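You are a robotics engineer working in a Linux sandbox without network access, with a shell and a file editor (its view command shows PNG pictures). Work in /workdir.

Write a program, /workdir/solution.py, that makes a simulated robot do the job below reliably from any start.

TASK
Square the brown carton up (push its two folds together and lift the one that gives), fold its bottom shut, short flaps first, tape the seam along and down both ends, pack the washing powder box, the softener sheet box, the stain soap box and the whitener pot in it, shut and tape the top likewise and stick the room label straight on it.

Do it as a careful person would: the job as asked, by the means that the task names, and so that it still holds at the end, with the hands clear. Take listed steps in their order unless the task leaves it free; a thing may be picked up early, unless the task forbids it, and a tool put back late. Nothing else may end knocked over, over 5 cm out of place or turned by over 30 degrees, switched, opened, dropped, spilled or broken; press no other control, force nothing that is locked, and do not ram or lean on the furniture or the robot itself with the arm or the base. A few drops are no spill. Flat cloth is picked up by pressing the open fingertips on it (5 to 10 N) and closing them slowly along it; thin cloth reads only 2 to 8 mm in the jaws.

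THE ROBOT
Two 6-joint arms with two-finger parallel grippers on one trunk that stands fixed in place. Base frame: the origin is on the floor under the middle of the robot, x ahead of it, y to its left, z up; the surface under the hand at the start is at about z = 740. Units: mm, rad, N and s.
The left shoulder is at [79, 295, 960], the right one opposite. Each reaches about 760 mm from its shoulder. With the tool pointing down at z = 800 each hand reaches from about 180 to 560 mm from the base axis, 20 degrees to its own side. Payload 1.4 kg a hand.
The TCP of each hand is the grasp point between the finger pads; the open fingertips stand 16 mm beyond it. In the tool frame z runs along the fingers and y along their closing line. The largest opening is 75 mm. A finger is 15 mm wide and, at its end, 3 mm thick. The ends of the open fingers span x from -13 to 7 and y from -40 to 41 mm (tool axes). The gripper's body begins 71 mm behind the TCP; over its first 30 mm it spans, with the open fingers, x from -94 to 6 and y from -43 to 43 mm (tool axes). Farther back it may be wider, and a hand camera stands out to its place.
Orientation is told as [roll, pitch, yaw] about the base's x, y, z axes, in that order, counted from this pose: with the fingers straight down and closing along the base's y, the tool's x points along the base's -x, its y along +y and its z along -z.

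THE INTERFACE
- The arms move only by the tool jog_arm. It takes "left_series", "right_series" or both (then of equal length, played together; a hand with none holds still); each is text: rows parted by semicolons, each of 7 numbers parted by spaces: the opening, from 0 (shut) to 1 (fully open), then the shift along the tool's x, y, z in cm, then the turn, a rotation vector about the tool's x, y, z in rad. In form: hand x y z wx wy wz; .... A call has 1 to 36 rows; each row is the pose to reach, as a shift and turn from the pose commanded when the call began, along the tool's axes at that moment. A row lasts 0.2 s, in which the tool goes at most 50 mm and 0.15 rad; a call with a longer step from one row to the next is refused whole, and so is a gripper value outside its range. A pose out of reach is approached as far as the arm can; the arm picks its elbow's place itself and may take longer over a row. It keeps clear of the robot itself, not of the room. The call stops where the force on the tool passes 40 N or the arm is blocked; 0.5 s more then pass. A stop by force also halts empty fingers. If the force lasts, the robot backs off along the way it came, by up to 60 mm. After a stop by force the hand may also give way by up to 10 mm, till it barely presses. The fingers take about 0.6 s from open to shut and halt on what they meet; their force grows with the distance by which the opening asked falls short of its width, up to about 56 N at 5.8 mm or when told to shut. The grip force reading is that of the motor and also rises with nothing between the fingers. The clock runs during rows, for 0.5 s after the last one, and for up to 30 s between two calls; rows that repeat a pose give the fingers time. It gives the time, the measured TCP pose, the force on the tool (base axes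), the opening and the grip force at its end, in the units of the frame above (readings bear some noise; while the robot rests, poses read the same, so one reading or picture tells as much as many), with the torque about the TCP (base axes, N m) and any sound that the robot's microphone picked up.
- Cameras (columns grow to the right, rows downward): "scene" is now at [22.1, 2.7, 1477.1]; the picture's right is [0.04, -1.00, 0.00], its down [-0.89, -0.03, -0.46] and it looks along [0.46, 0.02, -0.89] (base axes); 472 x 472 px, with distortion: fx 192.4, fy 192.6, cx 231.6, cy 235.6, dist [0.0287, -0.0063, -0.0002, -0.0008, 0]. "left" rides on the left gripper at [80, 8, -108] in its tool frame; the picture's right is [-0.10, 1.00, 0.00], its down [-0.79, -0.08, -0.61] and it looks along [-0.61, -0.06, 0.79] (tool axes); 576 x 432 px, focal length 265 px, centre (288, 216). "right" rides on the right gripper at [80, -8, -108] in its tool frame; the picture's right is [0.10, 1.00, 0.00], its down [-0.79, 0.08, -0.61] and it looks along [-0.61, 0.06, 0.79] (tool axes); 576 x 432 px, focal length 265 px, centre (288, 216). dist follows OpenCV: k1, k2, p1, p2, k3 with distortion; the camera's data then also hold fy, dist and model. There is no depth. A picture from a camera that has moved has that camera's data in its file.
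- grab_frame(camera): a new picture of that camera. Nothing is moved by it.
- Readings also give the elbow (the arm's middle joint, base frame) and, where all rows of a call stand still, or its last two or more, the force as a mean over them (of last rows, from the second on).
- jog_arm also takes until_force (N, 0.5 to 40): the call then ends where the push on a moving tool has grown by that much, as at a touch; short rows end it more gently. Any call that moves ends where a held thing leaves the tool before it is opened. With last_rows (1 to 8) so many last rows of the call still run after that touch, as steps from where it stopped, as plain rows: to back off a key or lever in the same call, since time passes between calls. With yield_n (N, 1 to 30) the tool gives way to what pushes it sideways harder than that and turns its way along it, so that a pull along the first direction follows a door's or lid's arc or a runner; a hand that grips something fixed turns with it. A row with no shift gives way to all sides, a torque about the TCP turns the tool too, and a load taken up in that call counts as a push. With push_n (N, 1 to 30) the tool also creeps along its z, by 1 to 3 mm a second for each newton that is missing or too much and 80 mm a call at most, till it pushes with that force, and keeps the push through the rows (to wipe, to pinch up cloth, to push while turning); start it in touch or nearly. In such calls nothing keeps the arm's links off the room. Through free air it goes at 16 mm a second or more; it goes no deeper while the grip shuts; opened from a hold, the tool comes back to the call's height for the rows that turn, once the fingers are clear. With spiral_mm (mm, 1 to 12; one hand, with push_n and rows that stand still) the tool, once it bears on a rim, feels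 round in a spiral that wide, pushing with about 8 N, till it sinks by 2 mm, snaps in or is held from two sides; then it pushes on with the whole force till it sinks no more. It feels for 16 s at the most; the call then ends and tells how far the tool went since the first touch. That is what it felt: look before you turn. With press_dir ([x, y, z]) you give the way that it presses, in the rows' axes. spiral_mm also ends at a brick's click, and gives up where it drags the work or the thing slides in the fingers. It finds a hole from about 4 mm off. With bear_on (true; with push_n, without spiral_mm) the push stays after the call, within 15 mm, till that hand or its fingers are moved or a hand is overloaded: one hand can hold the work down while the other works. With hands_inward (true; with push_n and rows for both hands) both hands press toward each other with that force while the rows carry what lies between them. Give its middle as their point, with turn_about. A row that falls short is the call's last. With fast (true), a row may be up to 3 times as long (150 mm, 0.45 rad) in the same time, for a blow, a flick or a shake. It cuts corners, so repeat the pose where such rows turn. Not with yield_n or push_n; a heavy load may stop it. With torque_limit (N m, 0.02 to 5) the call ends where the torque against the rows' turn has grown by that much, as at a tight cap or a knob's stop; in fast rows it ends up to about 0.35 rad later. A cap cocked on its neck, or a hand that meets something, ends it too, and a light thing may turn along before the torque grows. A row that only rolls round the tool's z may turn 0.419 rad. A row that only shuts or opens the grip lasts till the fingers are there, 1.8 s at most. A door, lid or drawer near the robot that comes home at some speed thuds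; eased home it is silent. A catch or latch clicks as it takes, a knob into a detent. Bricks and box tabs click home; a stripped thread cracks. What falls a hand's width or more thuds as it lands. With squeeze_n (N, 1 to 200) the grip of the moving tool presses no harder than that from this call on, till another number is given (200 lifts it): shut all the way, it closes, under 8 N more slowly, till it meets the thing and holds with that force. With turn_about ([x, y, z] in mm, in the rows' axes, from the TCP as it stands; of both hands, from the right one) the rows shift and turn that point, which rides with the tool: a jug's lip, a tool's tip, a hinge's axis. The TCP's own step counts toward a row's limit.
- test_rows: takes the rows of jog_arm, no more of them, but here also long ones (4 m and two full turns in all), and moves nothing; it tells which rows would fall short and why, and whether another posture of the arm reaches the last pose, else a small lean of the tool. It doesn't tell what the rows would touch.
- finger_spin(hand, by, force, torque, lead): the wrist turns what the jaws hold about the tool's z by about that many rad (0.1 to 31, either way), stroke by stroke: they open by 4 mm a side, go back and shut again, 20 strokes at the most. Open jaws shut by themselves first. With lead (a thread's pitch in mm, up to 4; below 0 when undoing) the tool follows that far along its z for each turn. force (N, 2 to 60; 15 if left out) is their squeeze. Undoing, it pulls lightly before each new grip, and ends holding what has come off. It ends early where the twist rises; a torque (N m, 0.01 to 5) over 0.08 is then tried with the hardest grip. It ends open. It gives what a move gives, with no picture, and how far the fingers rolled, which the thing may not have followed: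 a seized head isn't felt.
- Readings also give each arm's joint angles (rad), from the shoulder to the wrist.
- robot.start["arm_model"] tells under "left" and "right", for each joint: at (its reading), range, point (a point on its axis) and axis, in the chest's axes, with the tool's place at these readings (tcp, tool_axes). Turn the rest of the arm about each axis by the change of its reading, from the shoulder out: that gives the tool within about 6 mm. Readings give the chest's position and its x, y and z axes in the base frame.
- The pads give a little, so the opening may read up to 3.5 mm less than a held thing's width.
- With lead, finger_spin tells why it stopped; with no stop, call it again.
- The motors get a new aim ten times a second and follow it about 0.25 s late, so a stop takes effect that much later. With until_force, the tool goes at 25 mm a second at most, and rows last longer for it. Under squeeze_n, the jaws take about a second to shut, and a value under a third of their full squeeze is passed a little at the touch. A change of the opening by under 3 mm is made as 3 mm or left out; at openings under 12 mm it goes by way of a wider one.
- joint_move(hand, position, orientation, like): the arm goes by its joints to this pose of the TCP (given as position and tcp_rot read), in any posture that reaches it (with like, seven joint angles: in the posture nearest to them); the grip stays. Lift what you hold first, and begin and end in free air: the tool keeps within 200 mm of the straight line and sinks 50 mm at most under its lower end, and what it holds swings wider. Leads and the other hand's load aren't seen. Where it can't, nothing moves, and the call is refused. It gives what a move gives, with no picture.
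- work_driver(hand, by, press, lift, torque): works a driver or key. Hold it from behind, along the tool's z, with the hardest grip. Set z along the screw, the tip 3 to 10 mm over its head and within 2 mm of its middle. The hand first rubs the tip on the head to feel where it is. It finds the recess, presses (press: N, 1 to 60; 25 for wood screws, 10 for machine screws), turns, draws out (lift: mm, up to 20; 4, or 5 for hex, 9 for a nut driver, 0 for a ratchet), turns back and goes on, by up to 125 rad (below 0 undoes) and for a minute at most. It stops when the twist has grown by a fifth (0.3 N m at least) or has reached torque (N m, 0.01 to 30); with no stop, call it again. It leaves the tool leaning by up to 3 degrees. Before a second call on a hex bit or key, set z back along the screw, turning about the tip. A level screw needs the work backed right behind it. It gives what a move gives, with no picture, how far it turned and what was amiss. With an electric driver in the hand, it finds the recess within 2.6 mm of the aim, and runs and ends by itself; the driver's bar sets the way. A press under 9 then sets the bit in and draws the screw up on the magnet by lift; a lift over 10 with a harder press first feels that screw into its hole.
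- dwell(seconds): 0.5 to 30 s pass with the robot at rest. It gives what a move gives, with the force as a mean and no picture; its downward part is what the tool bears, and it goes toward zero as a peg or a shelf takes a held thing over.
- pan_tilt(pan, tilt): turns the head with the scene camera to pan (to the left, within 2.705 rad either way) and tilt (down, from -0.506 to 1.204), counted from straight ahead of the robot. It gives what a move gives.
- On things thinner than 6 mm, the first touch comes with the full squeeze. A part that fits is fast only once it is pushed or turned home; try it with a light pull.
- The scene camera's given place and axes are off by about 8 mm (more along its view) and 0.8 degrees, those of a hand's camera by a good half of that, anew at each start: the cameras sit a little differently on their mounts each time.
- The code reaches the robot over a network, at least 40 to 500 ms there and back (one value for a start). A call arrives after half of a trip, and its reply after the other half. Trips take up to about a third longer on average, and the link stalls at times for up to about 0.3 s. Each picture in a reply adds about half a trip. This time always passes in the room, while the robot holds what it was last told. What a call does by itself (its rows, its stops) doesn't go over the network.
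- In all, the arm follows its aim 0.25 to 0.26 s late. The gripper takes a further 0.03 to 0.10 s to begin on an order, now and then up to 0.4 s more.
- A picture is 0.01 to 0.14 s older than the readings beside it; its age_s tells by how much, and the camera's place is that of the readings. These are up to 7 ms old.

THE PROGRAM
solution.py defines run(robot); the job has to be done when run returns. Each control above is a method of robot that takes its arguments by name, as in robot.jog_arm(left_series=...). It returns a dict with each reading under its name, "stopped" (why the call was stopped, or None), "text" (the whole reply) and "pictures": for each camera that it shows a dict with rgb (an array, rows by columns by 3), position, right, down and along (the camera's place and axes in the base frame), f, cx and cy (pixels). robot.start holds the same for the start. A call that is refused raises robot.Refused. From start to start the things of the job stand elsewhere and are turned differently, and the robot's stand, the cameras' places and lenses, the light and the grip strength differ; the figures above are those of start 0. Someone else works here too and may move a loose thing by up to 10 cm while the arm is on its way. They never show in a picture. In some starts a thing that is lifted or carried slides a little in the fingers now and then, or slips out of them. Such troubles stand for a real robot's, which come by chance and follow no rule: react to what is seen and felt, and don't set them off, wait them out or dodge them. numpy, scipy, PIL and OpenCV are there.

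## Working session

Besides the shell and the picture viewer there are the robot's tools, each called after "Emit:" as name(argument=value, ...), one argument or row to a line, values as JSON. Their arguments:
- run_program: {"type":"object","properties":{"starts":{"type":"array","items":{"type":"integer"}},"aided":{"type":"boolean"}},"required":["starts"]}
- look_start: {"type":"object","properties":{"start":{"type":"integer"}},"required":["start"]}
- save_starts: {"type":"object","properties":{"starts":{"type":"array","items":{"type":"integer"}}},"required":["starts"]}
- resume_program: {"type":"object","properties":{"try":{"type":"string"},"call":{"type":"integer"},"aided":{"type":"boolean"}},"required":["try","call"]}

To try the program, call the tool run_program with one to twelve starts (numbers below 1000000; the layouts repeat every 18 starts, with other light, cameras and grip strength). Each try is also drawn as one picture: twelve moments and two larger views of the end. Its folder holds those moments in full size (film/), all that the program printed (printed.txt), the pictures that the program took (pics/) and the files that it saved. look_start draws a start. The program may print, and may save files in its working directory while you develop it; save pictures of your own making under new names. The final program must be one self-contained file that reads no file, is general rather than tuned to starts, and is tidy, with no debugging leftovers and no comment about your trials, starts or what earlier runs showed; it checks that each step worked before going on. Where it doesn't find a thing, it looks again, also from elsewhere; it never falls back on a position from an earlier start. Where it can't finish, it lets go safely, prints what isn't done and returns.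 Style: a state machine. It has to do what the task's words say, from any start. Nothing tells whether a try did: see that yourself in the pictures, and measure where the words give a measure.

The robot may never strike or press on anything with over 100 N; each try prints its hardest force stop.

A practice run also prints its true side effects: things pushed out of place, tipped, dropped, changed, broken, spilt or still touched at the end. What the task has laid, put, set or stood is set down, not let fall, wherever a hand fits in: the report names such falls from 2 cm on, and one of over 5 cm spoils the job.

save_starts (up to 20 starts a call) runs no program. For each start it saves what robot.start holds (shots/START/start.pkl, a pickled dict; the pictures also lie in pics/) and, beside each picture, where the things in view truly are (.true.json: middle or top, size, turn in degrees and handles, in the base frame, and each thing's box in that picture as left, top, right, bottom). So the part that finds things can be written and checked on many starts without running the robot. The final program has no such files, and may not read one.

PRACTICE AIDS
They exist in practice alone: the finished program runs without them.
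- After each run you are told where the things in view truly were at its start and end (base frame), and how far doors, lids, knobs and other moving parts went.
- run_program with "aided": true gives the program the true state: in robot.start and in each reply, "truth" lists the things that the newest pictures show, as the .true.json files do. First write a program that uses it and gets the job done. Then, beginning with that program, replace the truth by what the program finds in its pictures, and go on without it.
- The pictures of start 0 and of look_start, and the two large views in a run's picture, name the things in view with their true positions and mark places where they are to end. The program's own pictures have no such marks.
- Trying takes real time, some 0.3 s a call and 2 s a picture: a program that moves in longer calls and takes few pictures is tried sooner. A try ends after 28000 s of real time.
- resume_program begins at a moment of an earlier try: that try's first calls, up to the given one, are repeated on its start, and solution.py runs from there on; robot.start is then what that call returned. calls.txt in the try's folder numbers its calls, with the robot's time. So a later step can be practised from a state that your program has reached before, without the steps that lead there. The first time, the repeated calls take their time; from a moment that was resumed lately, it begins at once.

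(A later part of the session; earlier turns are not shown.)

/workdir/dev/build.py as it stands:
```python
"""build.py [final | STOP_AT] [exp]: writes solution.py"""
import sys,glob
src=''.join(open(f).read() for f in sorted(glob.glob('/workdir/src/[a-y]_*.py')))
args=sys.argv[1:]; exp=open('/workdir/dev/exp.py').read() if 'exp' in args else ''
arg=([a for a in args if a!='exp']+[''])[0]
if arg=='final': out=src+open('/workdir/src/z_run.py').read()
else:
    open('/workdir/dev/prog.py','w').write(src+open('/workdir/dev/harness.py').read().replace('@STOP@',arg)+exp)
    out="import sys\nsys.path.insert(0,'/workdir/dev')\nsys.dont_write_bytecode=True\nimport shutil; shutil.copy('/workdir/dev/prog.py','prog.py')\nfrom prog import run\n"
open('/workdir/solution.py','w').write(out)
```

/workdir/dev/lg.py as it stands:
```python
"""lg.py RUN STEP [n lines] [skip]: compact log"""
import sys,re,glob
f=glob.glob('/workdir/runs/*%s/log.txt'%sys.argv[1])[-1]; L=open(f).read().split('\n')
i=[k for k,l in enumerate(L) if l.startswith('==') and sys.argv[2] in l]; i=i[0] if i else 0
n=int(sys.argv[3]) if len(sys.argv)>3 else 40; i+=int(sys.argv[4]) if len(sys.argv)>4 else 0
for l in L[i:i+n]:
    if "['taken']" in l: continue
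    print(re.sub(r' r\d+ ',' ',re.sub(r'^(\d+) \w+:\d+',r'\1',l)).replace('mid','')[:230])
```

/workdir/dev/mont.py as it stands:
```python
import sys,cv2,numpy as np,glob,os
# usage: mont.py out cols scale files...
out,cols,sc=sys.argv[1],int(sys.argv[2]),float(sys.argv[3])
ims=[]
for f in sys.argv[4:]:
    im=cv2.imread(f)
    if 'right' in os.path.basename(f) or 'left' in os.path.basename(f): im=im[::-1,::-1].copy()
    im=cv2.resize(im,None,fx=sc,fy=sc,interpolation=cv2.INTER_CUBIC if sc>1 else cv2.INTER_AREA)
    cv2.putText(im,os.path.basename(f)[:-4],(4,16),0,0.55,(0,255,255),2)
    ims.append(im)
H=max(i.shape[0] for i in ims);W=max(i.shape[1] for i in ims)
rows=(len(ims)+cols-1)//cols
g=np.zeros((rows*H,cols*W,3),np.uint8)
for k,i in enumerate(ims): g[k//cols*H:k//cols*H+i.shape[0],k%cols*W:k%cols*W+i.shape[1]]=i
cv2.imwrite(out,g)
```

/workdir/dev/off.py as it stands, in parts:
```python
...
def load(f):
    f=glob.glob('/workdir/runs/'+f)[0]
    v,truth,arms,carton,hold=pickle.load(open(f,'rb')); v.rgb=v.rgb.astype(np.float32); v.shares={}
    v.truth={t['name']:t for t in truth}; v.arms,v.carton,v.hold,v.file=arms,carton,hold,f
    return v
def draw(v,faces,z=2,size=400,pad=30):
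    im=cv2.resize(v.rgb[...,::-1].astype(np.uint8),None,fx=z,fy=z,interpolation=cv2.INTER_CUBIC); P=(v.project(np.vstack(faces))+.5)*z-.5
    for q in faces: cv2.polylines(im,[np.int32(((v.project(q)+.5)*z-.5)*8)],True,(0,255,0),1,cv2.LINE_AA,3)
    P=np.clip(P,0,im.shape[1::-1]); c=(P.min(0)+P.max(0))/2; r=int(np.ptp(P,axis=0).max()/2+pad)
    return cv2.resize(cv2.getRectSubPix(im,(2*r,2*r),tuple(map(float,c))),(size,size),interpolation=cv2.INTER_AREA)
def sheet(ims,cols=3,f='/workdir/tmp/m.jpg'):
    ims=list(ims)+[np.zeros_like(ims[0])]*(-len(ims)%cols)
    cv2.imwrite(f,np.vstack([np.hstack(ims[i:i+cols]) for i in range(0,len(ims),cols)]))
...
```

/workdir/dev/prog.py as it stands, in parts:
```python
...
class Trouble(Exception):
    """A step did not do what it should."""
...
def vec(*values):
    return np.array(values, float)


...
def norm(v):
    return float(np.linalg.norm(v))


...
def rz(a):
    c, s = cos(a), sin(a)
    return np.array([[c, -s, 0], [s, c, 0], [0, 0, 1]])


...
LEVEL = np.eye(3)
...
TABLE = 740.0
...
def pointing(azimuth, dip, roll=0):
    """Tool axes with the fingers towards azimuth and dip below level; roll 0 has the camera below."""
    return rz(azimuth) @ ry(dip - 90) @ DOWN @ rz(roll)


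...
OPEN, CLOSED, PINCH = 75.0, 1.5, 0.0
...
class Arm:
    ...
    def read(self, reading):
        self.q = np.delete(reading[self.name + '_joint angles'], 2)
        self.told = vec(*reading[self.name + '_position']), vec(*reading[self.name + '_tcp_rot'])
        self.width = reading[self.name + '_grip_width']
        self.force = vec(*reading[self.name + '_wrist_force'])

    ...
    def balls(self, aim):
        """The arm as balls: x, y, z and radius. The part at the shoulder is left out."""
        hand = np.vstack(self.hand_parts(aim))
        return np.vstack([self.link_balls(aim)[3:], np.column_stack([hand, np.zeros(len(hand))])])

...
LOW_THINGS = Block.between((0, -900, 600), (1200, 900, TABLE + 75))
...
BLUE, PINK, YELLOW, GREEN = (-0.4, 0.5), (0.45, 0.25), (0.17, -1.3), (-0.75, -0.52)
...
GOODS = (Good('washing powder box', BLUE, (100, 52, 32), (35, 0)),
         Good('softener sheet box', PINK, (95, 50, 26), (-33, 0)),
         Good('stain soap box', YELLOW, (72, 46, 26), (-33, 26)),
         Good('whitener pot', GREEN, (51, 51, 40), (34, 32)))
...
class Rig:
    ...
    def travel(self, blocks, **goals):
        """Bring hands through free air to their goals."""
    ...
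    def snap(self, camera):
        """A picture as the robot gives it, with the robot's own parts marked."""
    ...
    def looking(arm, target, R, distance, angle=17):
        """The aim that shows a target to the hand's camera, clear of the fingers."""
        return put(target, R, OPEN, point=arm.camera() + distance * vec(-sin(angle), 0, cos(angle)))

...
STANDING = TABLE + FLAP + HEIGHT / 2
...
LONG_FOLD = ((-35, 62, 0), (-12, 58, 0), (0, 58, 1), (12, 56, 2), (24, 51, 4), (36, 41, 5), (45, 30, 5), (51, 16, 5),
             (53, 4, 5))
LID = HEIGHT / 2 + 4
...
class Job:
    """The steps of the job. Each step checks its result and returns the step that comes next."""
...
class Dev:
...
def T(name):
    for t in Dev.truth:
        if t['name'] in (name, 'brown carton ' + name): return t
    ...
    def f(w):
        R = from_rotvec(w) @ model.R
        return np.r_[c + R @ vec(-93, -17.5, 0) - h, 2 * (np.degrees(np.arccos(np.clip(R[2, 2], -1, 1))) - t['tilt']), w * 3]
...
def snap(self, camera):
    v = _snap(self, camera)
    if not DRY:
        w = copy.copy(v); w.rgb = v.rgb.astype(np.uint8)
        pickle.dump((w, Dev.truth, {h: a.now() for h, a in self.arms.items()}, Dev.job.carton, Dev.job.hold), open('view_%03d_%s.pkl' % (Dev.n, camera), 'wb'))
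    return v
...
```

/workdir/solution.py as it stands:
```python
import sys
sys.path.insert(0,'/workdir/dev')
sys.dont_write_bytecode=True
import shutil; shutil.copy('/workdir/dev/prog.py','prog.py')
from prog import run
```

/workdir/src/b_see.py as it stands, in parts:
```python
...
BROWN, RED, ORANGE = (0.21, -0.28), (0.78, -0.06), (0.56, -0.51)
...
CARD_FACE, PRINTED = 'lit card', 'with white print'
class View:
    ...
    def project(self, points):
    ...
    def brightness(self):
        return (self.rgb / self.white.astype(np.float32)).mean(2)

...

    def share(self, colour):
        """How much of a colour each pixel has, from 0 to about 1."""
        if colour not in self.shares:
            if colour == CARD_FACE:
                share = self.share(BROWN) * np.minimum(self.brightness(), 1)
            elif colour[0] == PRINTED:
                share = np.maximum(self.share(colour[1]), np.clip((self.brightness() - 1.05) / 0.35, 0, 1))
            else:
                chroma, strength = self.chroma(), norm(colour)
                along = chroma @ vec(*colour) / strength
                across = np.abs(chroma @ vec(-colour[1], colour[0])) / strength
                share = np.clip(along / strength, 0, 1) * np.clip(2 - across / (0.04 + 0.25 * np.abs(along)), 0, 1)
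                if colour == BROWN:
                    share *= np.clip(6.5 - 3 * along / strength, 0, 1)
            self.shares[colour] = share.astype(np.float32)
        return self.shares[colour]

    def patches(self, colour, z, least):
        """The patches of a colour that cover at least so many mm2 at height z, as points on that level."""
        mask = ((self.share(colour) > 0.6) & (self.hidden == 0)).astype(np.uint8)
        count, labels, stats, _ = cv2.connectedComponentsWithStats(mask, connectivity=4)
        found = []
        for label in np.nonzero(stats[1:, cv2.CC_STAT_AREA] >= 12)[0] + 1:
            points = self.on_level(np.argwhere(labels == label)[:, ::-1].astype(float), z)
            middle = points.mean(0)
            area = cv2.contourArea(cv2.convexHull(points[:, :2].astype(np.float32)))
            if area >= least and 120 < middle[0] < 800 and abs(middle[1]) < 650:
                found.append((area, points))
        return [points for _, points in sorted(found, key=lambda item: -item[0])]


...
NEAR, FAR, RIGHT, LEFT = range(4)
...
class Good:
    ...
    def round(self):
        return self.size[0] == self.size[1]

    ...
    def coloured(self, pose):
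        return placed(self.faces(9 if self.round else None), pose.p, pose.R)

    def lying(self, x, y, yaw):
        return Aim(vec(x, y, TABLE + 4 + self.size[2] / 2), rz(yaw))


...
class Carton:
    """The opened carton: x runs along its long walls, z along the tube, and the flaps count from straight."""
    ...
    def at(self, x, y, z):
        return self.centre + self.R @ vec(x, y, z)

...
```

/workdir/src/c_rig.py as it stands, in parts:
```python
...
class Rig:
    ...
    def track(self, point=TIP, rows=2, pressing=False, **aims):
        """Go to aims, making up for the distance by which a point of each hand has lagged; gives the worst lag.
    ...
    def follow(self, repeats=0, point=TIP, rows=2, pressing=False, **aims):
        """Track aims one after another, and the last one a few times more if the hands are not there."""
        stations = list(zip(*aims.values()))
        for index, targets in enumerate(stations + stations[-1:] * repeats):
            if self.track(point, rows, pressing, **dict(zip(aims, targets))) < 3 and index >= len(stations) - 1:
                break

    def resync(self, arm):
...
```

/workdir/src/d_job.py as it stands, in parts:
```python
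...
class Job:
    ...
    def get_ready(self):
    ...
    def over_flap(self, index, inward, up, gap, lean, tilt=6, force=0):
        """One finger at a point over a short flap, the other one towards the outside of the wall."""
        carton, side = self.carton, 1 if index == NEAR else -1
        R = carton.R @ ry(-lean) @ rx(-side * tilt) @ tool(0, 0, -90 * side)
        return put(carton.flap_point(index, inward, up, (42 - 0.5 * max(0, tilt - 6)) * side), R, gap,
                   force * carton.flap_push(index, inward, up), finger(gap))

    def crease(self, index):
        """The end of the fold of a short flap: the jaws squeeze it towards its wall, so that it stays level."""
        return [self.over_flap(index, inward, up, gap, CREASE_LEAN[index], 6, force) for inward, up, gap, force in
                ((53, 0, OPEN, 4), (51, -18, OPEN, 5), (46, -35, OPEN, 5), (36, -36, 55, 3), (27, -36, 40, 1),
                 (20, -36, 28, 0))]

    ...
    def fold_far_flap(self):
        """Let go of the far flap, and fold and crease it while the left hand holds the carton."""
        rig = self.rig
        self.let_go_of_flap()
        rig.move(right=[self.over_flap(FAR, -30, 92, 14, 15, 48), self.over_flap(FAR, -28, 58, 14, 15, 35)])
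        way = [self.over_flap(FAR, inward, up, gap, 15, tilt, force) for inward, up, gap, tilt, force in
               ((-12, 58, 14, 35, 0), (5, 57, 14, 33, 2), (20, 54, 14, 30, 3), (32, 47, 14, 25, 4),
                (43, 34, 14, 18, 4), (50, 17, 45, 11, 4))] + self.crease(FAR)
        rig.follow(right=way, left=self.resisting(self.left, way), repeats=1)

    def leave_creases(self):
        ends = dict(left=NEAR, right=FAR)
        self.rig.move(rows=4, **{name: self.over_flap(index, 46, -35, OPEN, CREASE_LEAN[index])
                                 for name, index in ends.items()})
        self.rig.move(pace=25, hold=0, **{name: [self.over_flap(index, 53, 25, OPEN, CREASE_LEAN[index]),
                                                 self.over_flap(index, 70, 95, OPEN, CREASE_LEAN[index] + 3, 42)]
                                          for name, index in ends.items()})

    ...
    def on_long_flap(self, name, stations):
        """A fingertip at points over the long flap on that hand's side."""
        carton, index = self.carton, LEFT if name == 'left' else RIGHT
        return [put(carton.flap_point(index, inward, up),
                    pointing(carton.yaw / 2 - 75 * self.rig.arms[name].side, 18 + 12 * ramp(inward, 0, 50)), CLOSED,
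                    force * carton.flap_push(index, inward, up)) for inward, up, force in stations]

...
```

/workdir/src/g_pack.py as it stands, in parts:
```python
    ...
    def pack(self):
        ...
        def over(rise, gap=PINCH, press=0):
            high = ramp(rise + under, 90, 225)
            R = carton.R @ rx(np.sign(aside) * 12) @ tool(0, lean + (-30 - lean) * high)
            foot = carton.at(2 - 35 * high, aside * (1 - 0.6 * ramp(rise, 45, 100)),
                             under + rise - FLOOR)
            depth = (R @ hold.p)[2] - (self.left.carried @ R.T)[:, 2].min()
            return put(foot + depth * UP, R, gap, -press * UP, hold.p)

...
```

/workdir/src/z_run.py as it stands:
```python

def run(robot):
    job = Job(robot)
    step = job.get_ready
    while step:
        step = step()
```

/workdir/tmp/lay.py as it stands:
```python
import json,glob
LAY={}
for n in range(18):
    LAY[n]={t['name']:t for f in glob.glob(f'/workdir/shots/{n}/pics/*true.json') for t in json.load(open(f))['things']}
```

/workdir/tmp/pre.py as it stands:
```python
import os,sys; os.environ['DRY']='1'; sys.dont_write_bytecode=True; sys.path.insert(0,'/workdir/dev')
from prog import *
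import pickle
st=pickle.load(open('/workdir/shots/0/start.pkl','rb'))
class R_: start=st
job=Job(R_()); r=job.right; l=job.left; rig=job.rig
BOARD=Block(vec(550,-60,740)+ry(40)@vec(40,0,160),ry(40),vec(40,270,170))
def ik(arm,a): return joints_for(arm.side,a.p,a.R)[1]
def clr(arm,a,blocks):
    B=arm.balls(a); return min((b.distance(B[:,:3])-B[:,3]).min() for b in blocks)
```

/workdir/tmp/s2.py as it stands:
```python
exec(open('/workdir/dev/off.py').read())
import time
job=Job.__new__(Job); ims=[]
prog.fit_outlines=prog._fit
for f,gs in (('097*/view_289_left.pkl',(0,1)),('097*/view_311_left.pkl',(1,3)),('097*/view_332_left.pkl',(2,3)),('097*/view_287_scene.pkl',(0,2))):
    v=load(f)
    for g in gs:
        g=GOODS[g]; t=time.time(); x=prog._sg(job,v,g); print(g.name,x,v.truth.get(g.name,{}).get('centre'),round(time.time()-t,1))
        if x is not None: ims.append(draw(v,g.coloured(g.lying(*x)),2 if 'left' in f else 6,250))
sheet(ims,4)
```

View /workdir/tmp/m.jpg

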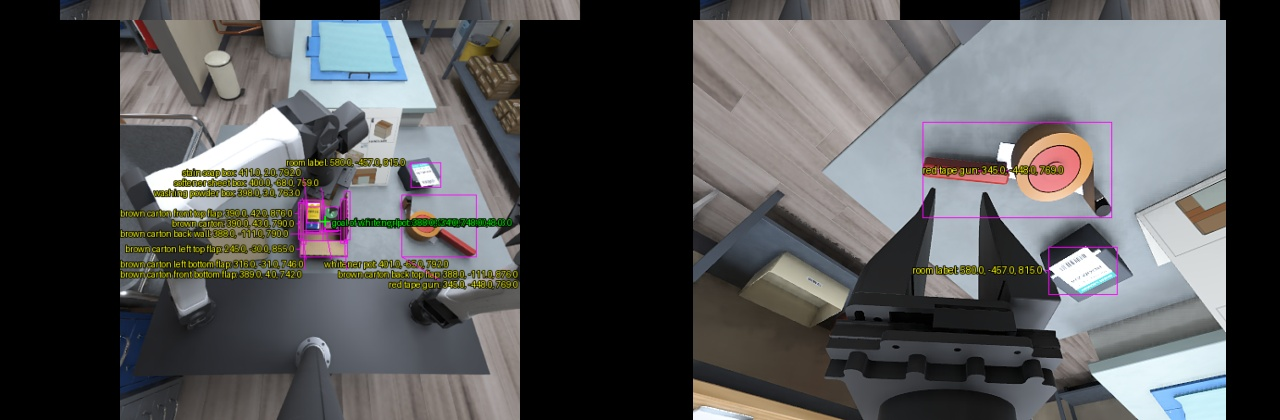

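```bash
cd /workdir && cat > tmp/s1.py <<'E'
exec(open('/workdir/tmp/pre.py').read())
def pair(a,b):
    A,B=l.balls(a),r.balls(b); D=np.linalg.norm(A[:,None,:3]-B[None,:,:3],axis=2)-A[:,None,3]-B[None,:,3]; i,j=np.unravel_index(D.argmin(),D.shape)
    nm=lambda k:('link%d'%k if k<18 else 'finger' if k<90 else 'body' if k<117 else 'wrist' if k<149 else 'cam')
    return '%d %s-%s'%(D.min(),nm(i),nm(j))
for C in (Carton(vec(400,-35,STANDING),LEVEL),Carton(vec(410,-20,TABLE+LID),rz(-15))):
    job.carton=C; print([pair(a,b) for a,b in zip(job.on_long_flap('left',LONG_FOLD),job.on_long_flap('right',LONG_FOLD))][-4:])
for n in range(18):
    t=LAY[n].get('room label'); f=LAY[n].get('label feeder'); g=LAY[n].get('red tape gun')
    print(n,t and (t['centre'],t['yaw'],t.get('size'),t.get('handles')),f and (f['centre'],f.get('size')))
E
python tmp/s1.py; grep -l "room label" shots/*/pics/*right*true.json | head; ls tmp | head -50
```

```text
['61 finger-finger', '42 finger-finger', '30 finger-finger', '26 finger-finger']
['61 finger-finger', '42 finger-finger', '30 finger-finger', '26 finger-finger']
shots/0/pics/000_right.true.json
shots/1/pics/000_right.true.json
shots/10/pics/000_right.true.json
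shots/11/pics/000_right.true.json
shots/12/pics/000_right.true.json
shots/13/pics/000_right.true.json
shots/14/pics/000_right.true.json
shots/15/pics/000_right.true.json
shots/16/pics/000_right.true.json
shots/17/pics/000_right.true.json
a.png
b.png
c.png
c_12_009_left.png
c_12_011_left.png
c_12_013_left.png
c_12_015_left.png
c_12_017_left.png
c_12_019_left.png
c_12_022_left.png
c_12_024_left.png
c_12_026_left.png
c_12_028_left.png
c_12_030_left.png
c_12_032_left.png
c_12_035_left.png
c_12_037_left.png
c_12_039_left.png
c_12_041_left.png
c_12_043_left.png
c_12_045_left.png
c_12_049_right.png
c_12_051_right.png
c_12_053_right.png
c_12_055_right.png
c_12_057_right.png
c_12_059_right.png
c_12_062_right.png
c_12_064_right.png
c_12_066_right.png
c_12_068_right.png
c_12_070_right.png
c_12_072_right.png
c_12_075_right.png
c_12_077_right.png
c_12_079_right.png
c_12_081_right.png
c_12_083_right.png
c_12_085_right.png
c_15_009_left.png
c_15_011_left.png
c_15_013_left.png
c_15_015_left.png
c_15_017_left.png
c_15_019_left.png
c_15_022_left.png
c_15_024_left.png
c_15_026_left.png
c_15_028_left.png
c_15_030_left.pngTraceback (most recent call last):
  File "/workdir/tmp/s1.py", line 9, in <module>
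    t=LAY[n].get('room label'); f=LAY[n].get('label feeder'); g=LAY[n].get('red tape gun')
      ^^^
NameError: name 'LAY' is not defined. Did you mean: 'PLAY'?
```

```bash
cd /workdir && cat > tmp/s1.py <<'E'
exec(open('/workdir/tmp/lay.py').read())
import numpy as np
print(LAY[4]['room label'], LAY[4].get('label feeder'))
for n in range(18):
    t=LAY[n].get('room label'); f=LAY[n].get('label feeder'); g=LAY[n].get('red tape gun'); b=LAY[n].get('carton leaflet')
    print(n,t and (t['centre'][:2],t['yaw']),'gun',g and (g['centre'][:2],g['yaw']),'board',b and (b['centre'][:2],b['yaw']))
E
python tmp/s1.py; cat > dev/exp.py <<'E'

run0 = run
def run(robot):
    if robot.start['clock'] > 1: return run0(robot)
    global LOG
    LOG = open('log.txt', 'w'); job = Dev.job = Job(robot); rig = job.rig; r = job.right; Dev.truth = robot.start['truth']
    t = T('room label'); c = vec(*t['centre']); yaw = t['yaw'] + 90
    job.get_ready()
    for az, dip, d in ((0, 60, 230), (-35, 25, 230), (0, 12, 260), (25, 20, 230)):
        try: rig.travel([LOW_THINGS], right=rig.looking(r, c, pointing(yaw + az, dip), d, 25)); rig.snap('right')
        except Trouble as e: print(az, dip, e)
    rig.travel([LOW_THINGS], right=rig.looking(r, vec(600, -120, 800), pointing(20, 35), 230, 25)); rig.snap('right')
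E
python dev/build.py exp
```

```text
{'name': 'room label', 'centre': [580.0, -457.0, 815.0], 'size': [76.0, 114.0, 0.0], 'yaw': -79.0, 'tilt': 0, 'foot_top_z': [814.0, 816.0]} None
0 ([550.0, -365.0], -108.0) gun None board None
1 ([680.0, -435.0], -94.0) gun ([457.0, -474.0], 4.0) board None
2 ([631.0, -426.0], -95.0) gun None board None
3 ([620.0, -360.0], -88.0) gun None board None
4 ([580.0, -457.0], -79.0) gun None board None
5 ([691.0, -411.0], -71.0) gun None board None
6 ([658.0, -393.0], -113.0) gun ([399.0, -333.0], 8.0) board None
7 ([641.0, -505.0], -79.0) gun None board None
8 ([549.0, -405.0], -91.0) gun None board None
9 ([519.0, -370.0], -90.0) gun None board None
10 ([722.0, -501.0], -92.0) gun None board None
11 ([632.0, -403.0], -91.0) gun None board None
12 ([576.0, -403.0], -82.0) gun ([341.0, -372.0], -3.0) board None
13 ([628.0, -446.0], -79.0) gun None board None
14 ([619.0, -370.0], -90.0) gun None board None
15 ([624.0, -381.0], -94.0) gun None board None
16 ([721.0, -442.0], -113.0) gun None board None
17 ([691.0, -385.0], -106.0) gun None board None
```

Emit:
run_program(
  starts=[4],
  aided=true,
)

```text
start 4: the program ran to its end; ended at 31 s after 15 calls; force stops 0; side effects: none; picture: runs/103_start4/film.png
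truly, at the start (base frame, mm): brown carton middle [338.0, -48.0, 742.0], turned -110.0 degrees; washing powder box middle [328.0, 229.0, 760.0], turned 9.0 degrees; brown carton inside top [299.0, -34.0, 818.0], turned -110.0 degrees; softener sheet box middle [315.0, 313.0, 757.0], turned 9.0 degrees; stain soap box middle [259.0, 397.0, 757.0], turned 9.0 degrees; whitener pot middle [344.0, 410.0, 764.0], turned 9.0 degrees; room label middle [580.0, -457.0, 815.0], turned -79.0 degrees; brown carton left wall middle [350.0, -15.0, 748.0], turned to 2.0 degrees (shut 90.0, open 0.0); brown carton back wall middle [287.0, -189.0, 751.0], turned to 178.0 degrees (shut 90.0, open 0.0); brown carton front bottom flap middle [257.0, -19.0, 742.0], turned to 0.0 degrees (shut 90.0, open 0.0); brown carton left bottom flap middle [273.0, 13.0, 748.0], turned to 0.0 degrees (shut 90.0, open 0.0); brown carton front top flap middle [419.0, -78.0, 742.0], turned to 0.0 degrees (shut 90.0, open 0.0); brown carton left top flap middle [428.0, -43.0, 748.0], turned to 0.0 degrees (shut 90.0, open 0.0); brown carton back bottom flap middle [206.0, -160.0, 751.0], turned to 0.0 degrees (shut 90.0, open 0.0); brown carton back top flap middle [368.0, -219.0, 751.0], turned to 0.0 degrees (shut 90.0, open 0.0); goods tray middle [315.0, 316.0, 746.0], turned 9.0 degrees
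truly, at the end (base frame, mm): brown carton middle [338.0, -48.0, 742.0], turned -110.0 degrees; washing powder box middle [328.0, 229.0, 760.0], turned 9.0 degrees; brown carton inside top [299.0, -34.0, 818.0], turned -110.0 degrees; softener sheet box middle [315.0, 313.0, 757.0], turned 9.0 degrees; stain soap box middle [259.0, 397.0, 757.0], turned 9.0 degrees; whitener pot middle [344.0, 410.0, 764.0], turned 9.0 degrees; room label middle [580.0, -457.0, 815.0], turned -79.0 degrees; brown carton front top flap middle [419.0, -78.0, 742.0], turned to 0.0 degrees (shut 90.0, open 0.0); carton leaflet middle [664.0, -112.0, 873.0], turned -88.0 degrees; brown carton left top flap middle [428.0, -43.0, 748.0], turned to 0.0 degrees (shut 90.0, open 0.0); brown carton back top flap middle [368.0, -219.0, 751.0], turned to 0.0 degrees (shut 90.0, open 0.0); brown carton left wall middle [350.0, -15.0, 748.0], turned to 2.0 degrees (shut 90.0, open 0.0); brown carton back wall middle [287.0, -189.0, 751.0], turned to 178.0 degrees (shut 90.0, open 0.0); brown carton front bottom flap middle [257.0, -19.0, 742.0], turned to 0.0 degrees (shut 90.0, open 0.0); brown carton left bottom flap middle [273.0, 13.0, 748.0], turned to 0.0 degrees (shut 90.0, open 0.0); goods tray middle [315.0, 316.0, 746.0], turned 9.0 degrees
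truly, parts that move: brown carton left wall turns from 90 (shut) to 0 (open) degrees: 2 at the start, 2 to 2 on the way, 2 at the end; brown carton back wall turns from 90 (shut) to 0 (open) degrees: 178 at the start, 178 to 178 on the way, 178 at the end; brown carton front bottom flap turns from 90 (shut) to 0 (open) degrees: 0 at the start, 0 to 0 on the way, 0 at the end; brown carton left bottom flap turns from 90 (shut) to 0 (open) degrees: 0 at the start, 0 to 0 on the way, 0 at the end; brown carton front top flap turns from 90 (shut) to 0 (open) degrees: 0 at the start, 0 to 0 on the way, 0 at the end; brown carton left top flap turns from 90 (shut) to 0 (open) degrees: 0 at the start, 0 to 0 on the way, 0 at the end; brown carton back bottom flap turns from 90 (shut) to 0 (open) degrees: 0 at the start, 0 to 0 on the way, 0 at the end; brown carton back top flap turns from 90 (shut) to 0 (open) degrees: 0 at the start, 0 to 0 on the way, 0 at the end
```

```bash
cd /workdir && python dev/mont.py tmp/m.jpg 3 0.9 $(ls runs/103_start4/pics/*right.png | tail -5)
```

```text
(no output)
```

View /workdir/tmp/m.jpg

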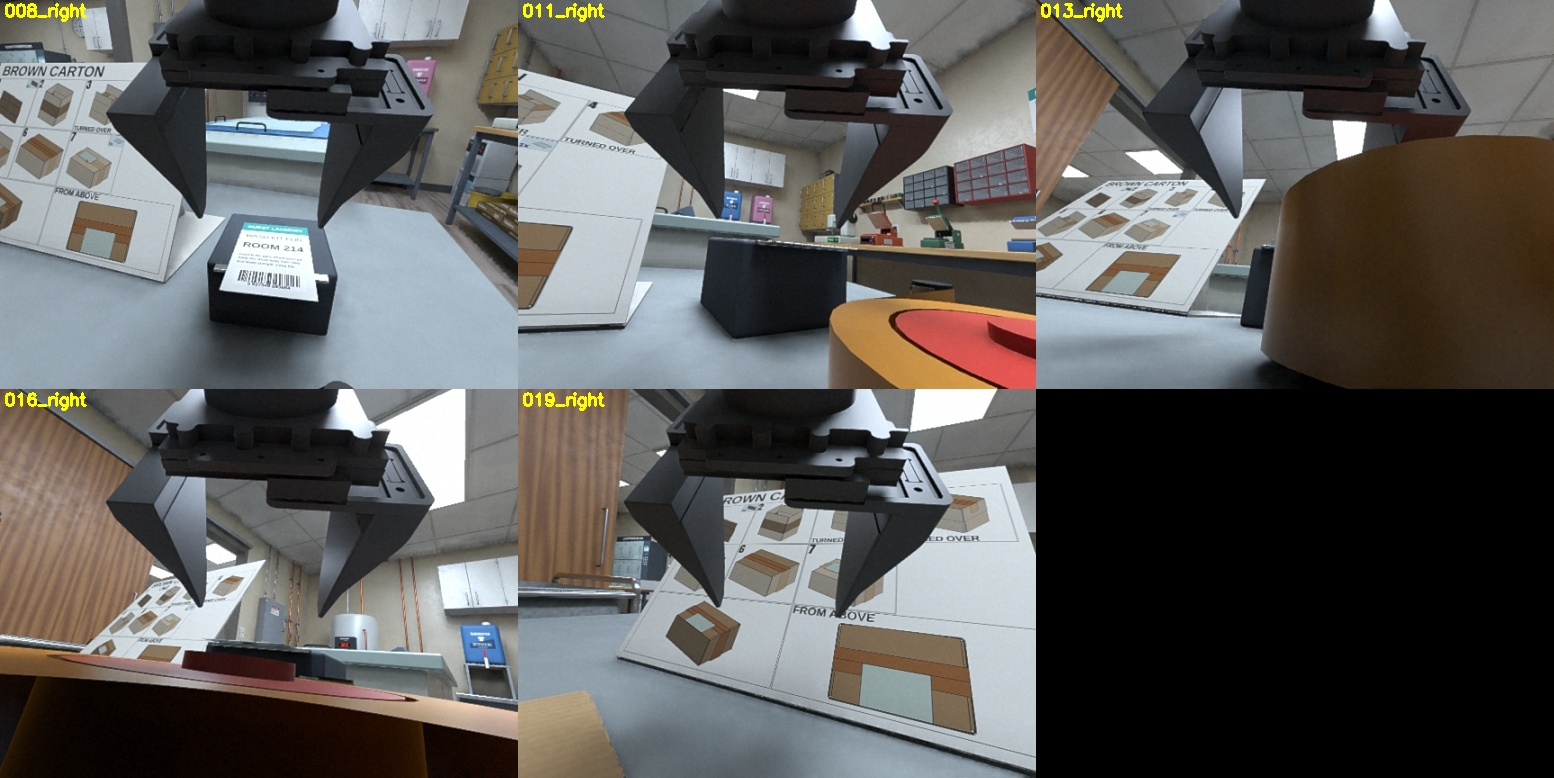

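```bash
cd /workdir && python dev/build.py
```

```text
(no output)
```

Emit:
resume_program(
  try="096_start4",
  call=260,
  aided=true,
)

```text
start 4: the program ran to its end; ended at 779 s after 174 calls; force stops 1, the hardest at 42 N; side effects: kit carton back is still touched; kit carton back top is still touched; kit carton front top is still touched; picture: runs/104_start4/film.png
truly, at the start (base frame, mm): brown carton middle [338.0, -48.0, 742.0], turned -110.0 degrees; washing powder box middle [328.0, 229.0, 760.0], turned 9.0 degrees; brown carton inside top [299.0, -34.0, 818.0], turned -110.0 degrees; softener sheet box middle [315.0, 313.0, 757.0], turned 9.0 degrees; stain soap box middle [259.0, 397.0, 757.0], turned 9.0 degrees; whitener pot middle [344.0, 410.0, 764.0], turned 9.0 degrees; room label middle [580.0, -457.0, 815.0], turned -79.0 degrees; brown carton left wall middle [350.0, -15.0, 748.0], turned to 2.0 degrees (shut 90.0, open 0.0); brown carton back wall middle [287.0, -189.0, 751.0], turned to 178.0 degrees (shut 90.0, open 0.0); brown carton front bottom flap middle [257.0, -19.0, 742.0], turned to 0.0 degrees (shut 90.0, open 0.0); brown carton left bottom flap middle [273.0, 13.0, 748.0], turned to 0.0 degrees (shut 90.0, open 0.0); brown carton front top flap middle [419.0, -78.0, 742.0], turned to 0.0 degrees (shut 90.0, open 0.0); brown carton left top flap middle [428.0, -43.0, 748.0], turned to 0.0 degrees (shut 90.0, open 0.0); brown carton back bottom flap middle [206.0, -160.0, 751.0], turned to 0.0 degrees (shut 90.0, open 0.0); brown carton back top flap middle [368.0, -219.0, 751.0], turned to 0.0 degrees (shut 90.0, open 0.0); goods tray middle [315.0, 316.0, 746.0], turned 9.0 degrees
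truly, at the end (base frame, mm): brown carton middle [504.0, 28.0, 790.0], turned -47.0 degrees; washing powder box middle [479.0, -6.0, 763.0], turned -49.0 degrees; brown carton inside top [448.0, -25.0, 748.0], turned -47.0 degrees; softener sheet box middle [421.0, -48.0, 760.0], turned -44.0 degrees; stain soap box middle [429.0, -50.0, 786.0], turned 45.0 degrees; whitener pot middle [474.0, -3.0, 799.0], turned -18.0 degrees; room label middle [580.0, -457.0, 815.0], turned -79.0 degrees; brown carton front top flap middle [502.0, 27.0, 876.0], turned to 3.3 degrees (shut 90.0, open 0.0); brown carton back top flap middle [395.0, -78.0, 876.0], turned to 2.5 degrees (shut 90.0, open 0.0); brown carton back wall middle [394.0, -79.0, 790.0], turned to 90.9 degrees (shut 90.0, open 0.0); brown carton left top flap middle [399.0, 28.0, 836.0], turned to 86.5 degrees (shut 90.0, open 0.0); brown carton back bottom flap middle [422.0, -53.0, 742.0], turned to 90.0 degrees (shut 90.0, open 0.0); brown carton right top flap middle [513.0, -94.0, 868.0], turned to 28.1 degrees (shut 90.0, open 0.0); brown carton left wall middle [372.0, 56.0, 790.0], turned to 89.1 degrees (shut 90.0, open 0.0); brown carton left bottom flap middle [399.0, 28.0, 745.0], turned to 89.7 degrees (shut 90.0, open 0.0); brown carton right bottom flap middle [499.0, -79.0, 745.0], turned to 89.7 degrees (shut 90.0, open 0.0)
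truly, parts that move: brown carton left wall turns from 90 (shut) to 0 (open) degrees: 2 at the start, 2 to 89.1 on the way, 89.1 at the end; brown carton back wall turns from 90 (shut) to 0 (open) degrees: 178 at the start, 90.9 to 178 on the way, 90.9 at the end; brown carton front bottom flap turns from 90 (shut) to 0 (open) degrees: 0 at the start, 0 to 90.3 on the way, 90 at the end; brown carton left bottom flap turns from 90 (shut) to 0 (open) degrees: 0 at the start, 0 to 90 on the way, 89.7 at the end; brown carton front top flap turns from 90 (shut) to 0 (open) degrees: 0 at the start, -0.6 to 3.4 on the way, 3.3 at the end; brown carton left top flap turns from 90 (shut) to 0 (open) degrees: 0 at the start, -100.6 to 146.4 on the way, 86.5 at the end; brown carton back bottom flap turns from 90 (shut) to 0 (open) degrees: 0 at the start, 0 to 90.3 on the way, 90 at the end; brown carton back top flap turns from 90 (shut) to 0 (open) degrees: 0 at the start, 0 to 2.6 on the way, 2.5 at the end
resume 096_start4/ck_260_turn_upright.sig 0.002
TROUBLE 434 fold_long_flaps the arm was stopped: stopped in row 2 (left hand): the force on the tool passed its limit at 42 N (the readings are from after the stop); the commanded pose is now the measured one mid(449,-25,790) y-47 t90 bBf=90 ftf=3 lBf=89 ltf=86 lw=89 rBf=89 rtf=28
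turn_upright@260 bend_near_flap_out@267 pack@285 pack@308 pack@330 pack@352 shut_top@373 fold_short_flaps@382 fold_long_flaps@425 end@434 clock 779 real 362 mid(449,-25,790) y-47 t90 bBf=90 ftf=3 lBf=89 ltf=86 lw=89 rBf=89 rtf=28
```

```bash
cd /workdir && grep -E "seen" runs/104_start4/log.txt | cut -c1-200; python dev/lg.py 104_start4 shut_top 80 | cut -c1-170 | sed 's/ [a-z]Bf=[0-9]*//g; s/ lw=89//; s/ t90//'
```

```text
   seen [406.6 -16.3 792. ] yaw -16.7 corner 90.0 [0,0,0,0] 
   seen [406.2  -9.8 792. ] yaw -17.7 corner 90.0 [-61,0,0,0] 
   seen [407.7  -9.9 792. ] yaw -14.2 corner 90.0 [-64,0,0,0] wash[424,13,763]y-19t0 soft[315,313,757]y9t0 stai[259,397,757]y9t0 whit[344,410,764]y9t0
   seen [408.7  -9.1 792. ] yaw -13.8 corner 90.0 [-66,0,0,0] wash[424,13,763]y-18t0 soft[399,-52,760]y-14t0 stai[259,397,757]y9t0 whit[344,410,764]y9t0
   seen [408.   -8.4 792. ] yaw -13.9 corner 90.0 [-66,0,0,0] wash[424,13,763]y-18t0 soft[399,-52,760]y-14t0 stai[407,-50,786]y75t0 whit[344,410,764]y9t0
   seen [401.8 -10.2 792. ] yaw -14.7 corner 90.0 [-60,0,0,0] wash[424,13,763]y-18t0 soft[399,-52,760]y-14t0 stai[407,-50,786]y75t0 whit[419,14,799]y12t0
   seen [401.6  -1.7 792. ] yaw -17.1 corner 90.0 [-63,0,0,0] wash[416,18,764]y-19t0 soft[386,-45,761]y-15t0 stai[394,-43,787]y75t0 whit[410,19,800]y11t0
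   seen [400.5 -22.  792. ] yaw -22.6 corner 90.0 [88,88,0,0] wash[422,3,763]y-25t0 soft[386,-58,760]y-20t0 stai[394,-57,786]y69t0 whit[416,4,799]y6t0
== 373 shut_top clock 684
375 r[524,-27,970] e[-2,0,2] w60 F8 (405,-19,790) y-14 rtf=-2
376 r[517,-28,917] e[-2,-2,4] w60 F4 (405,-19,790) y-14 rtf=-2
377 r[511,-27,886] e[-3,-2,2] w60 F3 (405,-19,790) y-14 rtf=-2
378 r[516,-25,887] e[0,-2,5] w60 F10 (405,-19,790) y-14 rtf=-2
379 r[518,-25,886] e[2,-2,4] w3 F8 (398,-12,790) y-17 rtf=-7
380 l[309,18,1022] e[-1,0,0] w75 F11 (398,-12,790) y-17 ltf=-57 rtf=-7
   fit see_carto:1221 [-0.2  8.6 -2.3  0.  -3.4] 39 / 110 (398,-12,790) y-17 ltf=-57 rtf=-7
   seen [401.6  -1.7 792. ] yaw -17.1 corner 90.0 [-63,0,0,0] wash[416,18,764]y-19t0 soft[386,-45,761]y-15t0 stai[394,-43,787]y75t0 whit[410,19,800]y11t0
== 382 fold_short_flaps clock 704
383 l[226,97,901] e[0,0,-1] w12 F7 (398,-12,790) y-17 ltf=-57 rtf=-7
384 l[227,96,858] e[-1,1,-2] w2 F3 r[519,-24,885] e[0,0,0] w3 F11 (399,-12,791) y-17 t89 ltf=-57 rtf=-7
385 l[248,93,872] e[-7,5,5] w2 F9 r[521,-26,886] e[3,-1,0] w3 F7 (402,-14,790) y-17 t89 ltf=-43 rtf=-6
386 l[271,87,886] e[-3,7,7] w2 F5 r[521,-26,885] e[4,-2,-1] w3 F11 (403,-14,790) y-17 ltf=-24 rtf=-6
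387 l[298,74,891] e[7,2,3] w2 F6 r[521,-25,885] e[5,-2,-1] w3 F12 (402,-14,790) y-17 rtf=-6
388 l[291,73,891] e[5,0,2] w30 F5 r[518,-23,885] e[4,0,-1] w3 F13 (400,-12,790) y-17 ltf=7 rtf=-6
389 l[293,73,882] e[4,-2,2] w60 F5 r[517,-23,885] e[3,0,-2] w3 F12 (399,-12,790) y-17 ltf=20 rtf=-6
390 l[300,71,876] e[6,-4,4] w74 F4 r[516,-21,884] e[0,3,-2] w3 F5 (399,-12,790) y-17 ltf=30 rtf=-6
391 l[309,70,867] e[4,-3,1] w74 F8 r[516,-23,885] e[-1,4,-2] w3 F8 (398,-12,790) y-17 ltf=42 rtf=-6
392 l[317,67,854] e[2,-3,-1] w75 F7 r[517,-25,886] e[-2,3,-2] w3 F10 (398,-13,790) y-17 ltf=56 rtf=-6
393 l[324,66,841] e[1,-2,0] w75 F6 r[517,-26,886] e[-3,2,-2] w3 F11 (398,-12,790) y-17 ltf=70 rtf=-7
394 l[326,65,822] e[0,-3,-2] w75 F6 r[518,-25,885] e[-2,2,-2] w3 F13 (398,-12,790) y-17 ltf=87 rtf=-7
395 l[319,69,801] e[-7,1,-7] w75 F6 r[519,-25,885] e[-2,2,-2] w3 F13 (398,-12,790) y-17 ltf=109 rtf=-7
396 l[311,73,784] e[-15,5,-11] w75 F5 r[520,-26,885] e[-1,1,-3] w3 F14 (398,-12,790) y-17 ltf=129 rtf=-7
397 l[325,69,794] e[-6,4,-7] w64 F2 r[521,-28,884] e[1,-2,-4] w3 F5 (398,-12,790) y-17 ltf=118 rtf=-7
398 l[322,70,797] e[-5,6,-6] w48 F5 r[521,-26,885] e[2,-2,-4] w3 F7 (401,-13,790) y-17 ltf=126 rtf=-6
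399 l[319,71,798] e[-4,8,-7] w36 F6 r[521,-26,885] e[4,-3,-4] w3 F11 (403,-13,790) y-17 ltf=136 rtf=-6
  # 400 ['stopped in row 2 (left hand): the held thing left the tool; the commanded pose is now the measured one']
401 l[316,71,797] e[-7,10,-8] w27 F6 r[522,-26,884] e[6,-4,-5] w3 F13 (404,-13,790) y-17 ltf=146 rtf=-6
402 dwell  (404,-13,790) y-17 ltf=146 rtf=-6
403 r[520,-24,884] e[-3,2,0] w30 F4 (405,-15,790) y-17 ltf=145 rtf=-5
404 r[519,-88,926] e[8,-2,-1] w30 F4 (405,-15,790) y-17 ltf=144 rtf=-5
405 r[530,-69,904] e[0,1,4] w14 F10 (405,-16,790) y-17 ltf=144 rtf=-4
406 r[525,-68,902] e[10,-3,2] w14 F12 l[317,69,800] e[-6,9,-8] w27 F6 (405,-16,790) y-17 ltf=144
407 r[499,-62,898] e[6,-2,0] w13 F10 l[318,69,801] e[-5,9,-7] w27 F7 (405,-16,790) y-17 ltf=143 rtf=19
408 r[484,-60,892] e[6,-4,-3] w13 F11 l[319,68,801] e[-4,9,-6] w27 F6 (404,-18,790) y-18 ltf=143 rtf=31
409 r[465,-59,889] e[0,-4,-1] w13 F7 l[319,69,801] e[-3,10,-6] w27 F4 (400,-21,790) y-21 ltf=143 rtf=42
410 r[453,-56,875] e[-5,-2,-2] w13 F7 l[318,68,801] e[-3,10,-5] w27 F7 (399,-22,790) y-21 ltf=143 rtf=57
411 r[460,-59,858] e[-8,2,-7] w46 F8 l[317,67,801] e[-3,8,-4] w27 F3 (399,-22,790) y-21 ltf=143 rtf=36
412 r[476,-68,844] e[-7,1,-10] w75 F12 l[316,68,800] e[-4,8,-4] w27 F4 (399,-22,790) y-21 ltf=143 rtf=28
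413 r[485,-74,831] e[0,-4,-8] w75 F3 l[315,67,800] e[-5,7,-5] w27 F3 (399,-22,790) y-21 ltf=143 rtf=28
414 r[495,-73,821] e[9,-4,-1] w75 F6 l[315,67,800] e[-7,6,-5] w27 F6 (399,-22,790) y-21 ltf=144 rtf=28
415 r[486,-70,814] e[7,-2,-1] w55 F10 l[316,68,800] e[-7,6,-5] w27 F5 (399,-22,790) y-21 ltf=143 rtf=39
416 r[487,-68,811] e[7,0,0] w41 F13 l[317,68,800] e[-7,7,-5] w27 F4 (399,-22,790) y-21 ltf=143 rtf=46
417 r[487,-73,812] e[7,-2,4] w35 F12 l[318,69,800] e[-6,8,-5] w27 F4 (398,-23,790) y-23 ltf=143 rtf=45
418 r[487,-72,813] e[8,-2,8] w35 F11 l[318,68,801] e[-5,7,-4] w27 F3 (398,-24,790) y-22 ltf=142 rtf=45
419 dwell  (401,-28,790) y-22 ltf=139 rtf=46
420 l[327,62,795] e[6,-5,5] w75 F5 r[483,-69,815] e[-1,2,0] w75 F9 (401,-28,790) y-22 ltf=114 rtf=33
421 l[342,49,914] e[2,6,-4] w75 F4 r[462,-50,939] e[-4,-3,-7] w75 F8 (401,-28,790) y-22 ltf=86 rtf=28
422 joint_move  
423 joint_move  
   fit see_carto:1221 [ -1.1 -20.3  -5.5   0. ] 60 / 84 (402,-27,790) y-23 ltf=86 rtf=28
   seen [400.5 -22.  792. ] yaw -22.6 corner 90.0 [88,88,0,0] wash[422,3,763]y-25t0 soft[386,-58,760]y-20t0 stai[394,-57,786]y69t0 whit[416,4,799]y6t0
== 425 fold_long_flaps clock 766
426 l[442,79,901] e[0,1,-1] w12 F3 r[358,-122,899] e[-1,0,-3] w1 F6 (402,-27,790) y-23 ltf=86 rtf=28
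427 l[433,58,895] e[0,1,-3] w2 F8 r[366,-101,896] e[-1,-1,-2] w1 F7 (402,-27,790) y-23 ltf=86 rtf=28
428 l[433,50,895] e[5,5,-5] w2 F10 r[373,-95,894] e[0,-6,-5] w1 F10 (401,-30,790) y-23 ftf=3 ltf=86 rtf=28
429 l[442,51,895] e[21,19,-5] w2 F10 r[368,-87,880] e[-9,-12,-20] w1 F14 (404,-25,790) y-26 ftf=3 ltf=86 rtf=28
430 l[451,40,895] e[46,30,0] w1 F17 r[357,-82,859] e[-30,-23,-45] w1 F19 (408,-29,790) y-32 ftf=3 ltf=86 rtf=28
431 l[457,25,894] e[72,36,11] w1 F18 r[343,-78,836] e[-64,-40,-75] w1 F23 (407,-37,790) y-40 ftf=3 ltf=86 rtf=28
432 l[483,30,894] e[102,56,31] w0 F25 r[363,-69,835] e[-56,-51,-65] w0 F32 (431,-29,790) y-42 btf=2 ftf=3 ltf=86 rtf=28
433 l[497,29,891] e[118,60,56] w0 F35 r[368,-60,834] e[-53,-48,-52] w0 F37 (441,-24,790) y-48 btf=2 ftf=3 ltf=86 rtf=28
  # 434 ['stopped in row 2 (left hand): the force on the tool passed its limit at 42 N (the readings are from after the stop); the commanded pose is n']
434 l[512,36,897] e[0,0,0] w0 F7 r[379,-64,831] e[0,0,0] w1 F4 (449,-25,790) y-47 ftf=3 ltf=86 rtf=28
TROUBLE the arm was stopped: stopped in row 2 (left hand): the force on the tool passed its limit at 42 N (the readings are from after the stop); the commanded pose is no
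```

```bash
cd /workdir && python - <<'E'
s=open('src/g_pack.py').read()
s=s.replace("carton.at(2 - 35 * high, aside","carton.at(-2 - 35 * high, aside")
open('src/g_pack.py','w').write(s)
s=open('src/b_see.py').read()
a=s.index("    def share(self, colour):"); b=s.index("    def patches(")
s=s[:a]+'''    def likeness(self, colour, slack):
        chroma, strength = self.chroma(), norm(colour)
        along = chroma @ vec(*colour) / strength
        across = np.abs(chroma @ vec(-colour[1], colour[0])) / strength
        share = np.clip(along / strength, 0, 1) * np.clip(2 - across / (0.04 + slack * np.abs(along)), 0, 1)
        return share * np.clip(6.5 - 3 * along / strength, 0, 1) if colour == BROWN else share

    def share(self, colour):
        """How much of a colour each pixel has, from 0 to about 1."""
        if colour not in self.shares:
            if colour == CARD_FACE:
                share = self.share(BROWN) * np.minimum(self.brightness(), 1)
            elif colour[0] == PRINTED:
                share = np.clip(np.maximum(1.4 * self.likeness(colour[1], 0.5), (self.brightness() - 1.05) / 0.35), 0, 1)
            else:
                share = self.likeness(colour, 0.25)
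            self.shares[colour] = share.astype(np.float32)
        return self.shares[colour]

'''+s[b:]
open('src/b_see.py','w').write(s)
s=open('src/c_rig.py').read()
s=s.replace("""            if self.track(point, rows, pressing, **dict(zip(aims, targets))) < 3 and index >= len(stations) - 1:
                break
""","""            lag = self.track(point, rows, pressing, **dict(zip(aims, targets)))
            if lag > 32:
                raise Trouble('something is in the way of a hand')
            if lag < 3 and index >= len(stations) - 1:
                break
""")
open('src/c_rig.py','w').write(s)
s=open('src/d_job.py').read()
s=s.replace("((53, 0, OPEN, 4), (51, -18, OPEN, 5), (46, -35, OPEN, 5), (36","((50, 0, OPEN, 4), (48, -18, OPEN, 5), (43, -33, OPEN, 5), (35")
s=s.replace("""(20, 54, 14, 30, 3), (32, 47, 14, 25, 4),
                (43, 34, 14, 18, 4), (50, 17, 45, 11, 4))] + self.crease(FAR)
""","""(19, 51, 14, 30, 3), (30, 43, 14, 25, 3.5),
                (40, 31, 25, 18, 3.5), (47, 16, 55, 11, 4))] + self.crease(FAR)
        way = [replace(aim, gap=min(aim.gap, before.gap)) for before, aim in zip(way[:1] + way, way)]
""")
s=s.replace("self.over_flap(index, 46, -35, OPEN","self.over_flap(index, 43, -33, OPEN")
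open('src/d_job.py','w').write(s)
E
python dev/build.py && python tmp/s2.py; python dev/dry2.py 4 2>&1 | cut -c1-130 | uniq | grep -E "fold_|leave|TROU"
```

```text
washing powder box [323.8 241.2   8.9] [328.0, 229.0, 760.0] 0.2
softener sheet box [302.  322.9   8.8] [315.0, 313.0, 757.0] 0.2
softener sheet box [301.9 324.5   9.1] [315.0, 313.0, 757.0] 0.2
whitener pot [328.7 419.3   0.6] [344.0, 410.0, 764.0] 0.1
stain soap box [242.1 405.7 -81.5] [259.0, 397.0, 757.0] 0.2
whitener pot [326.6 418.7   0.8] [344.0, 410.0, 764.0] 0.1
washing powder box [329.3 237.7  11.6] [328.0, 229.0, 760.0] 0.2
stain soap box [258.9 401.7 -82.4] [259.0, 397.0, 757.0] 0.2
    fold_long:1377 arms 42
    fold_long:1377 arms 30
    fold_long:1377 arms 26
    fold_long:1380 arms 53
    fold_long:1377 arms 42
    fold_long:1377 arms 30
    fold_long:1377 arms 26
    fold_long:1380 arms 53
get_ready@0 calibrate@5 place_flat@39 open_carton@48 stand_up@74 square_up@81 fold_short_flaps@91 fold_long_flaps@125 take_gun@138
```

```bash
cd /workdir && cat > tmp/s3.py <<'E'
exec(open('/workdir/dev/off.py').read())
v=load('097*/view_289_left.pkl'); g=GOODS[0]; p=g.lying(315,241,9)
for name,pt in (('end',(-50,0,0)),('end low',(-50,0,-10)),('top',(-30,10,16)),('shadow',(-62,0,-16)),('tray',(-20,-50,-16))):
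    px=v.project(p.at(vec(*pt)))[0].astype(int); print(name,px,v.rgb[px[1]-1:px[1]+2,px[0]-1:px[0]+2].mean((0,1)),np.round(v.chroma()[px[1],px[0]]*100),v.share((PRINTED,BLUE))[px[1],px[0]])
print(v.white)
sh=v.share((PRINTED,BLUE)); w=copy.copy(v); w.rgb=np.dstack([sh*255]*3)
sheet([draw(v,g.coloured(p),2,350),draw(w,g.coloured(p),2,350)],2)
E
python tmp/s3.py
```

```text
end [285  11] [33.9 37.4 50.3] [ 1. 16.] 0.22495401
end low [285   7] [62.9 64.4 63.7] [ 10. -11.] 0.0
top [305  56] [ 26.1  72.  167.8] [-78.  69.] 1.0
shadow [282 -19] [ 9.9 11.  12.9] [-3.  4.] 0.111095704
tray [221  63] [120.  133.7 145.2] [ 1. -0.] 0.0
[135. 153. 168.]
```

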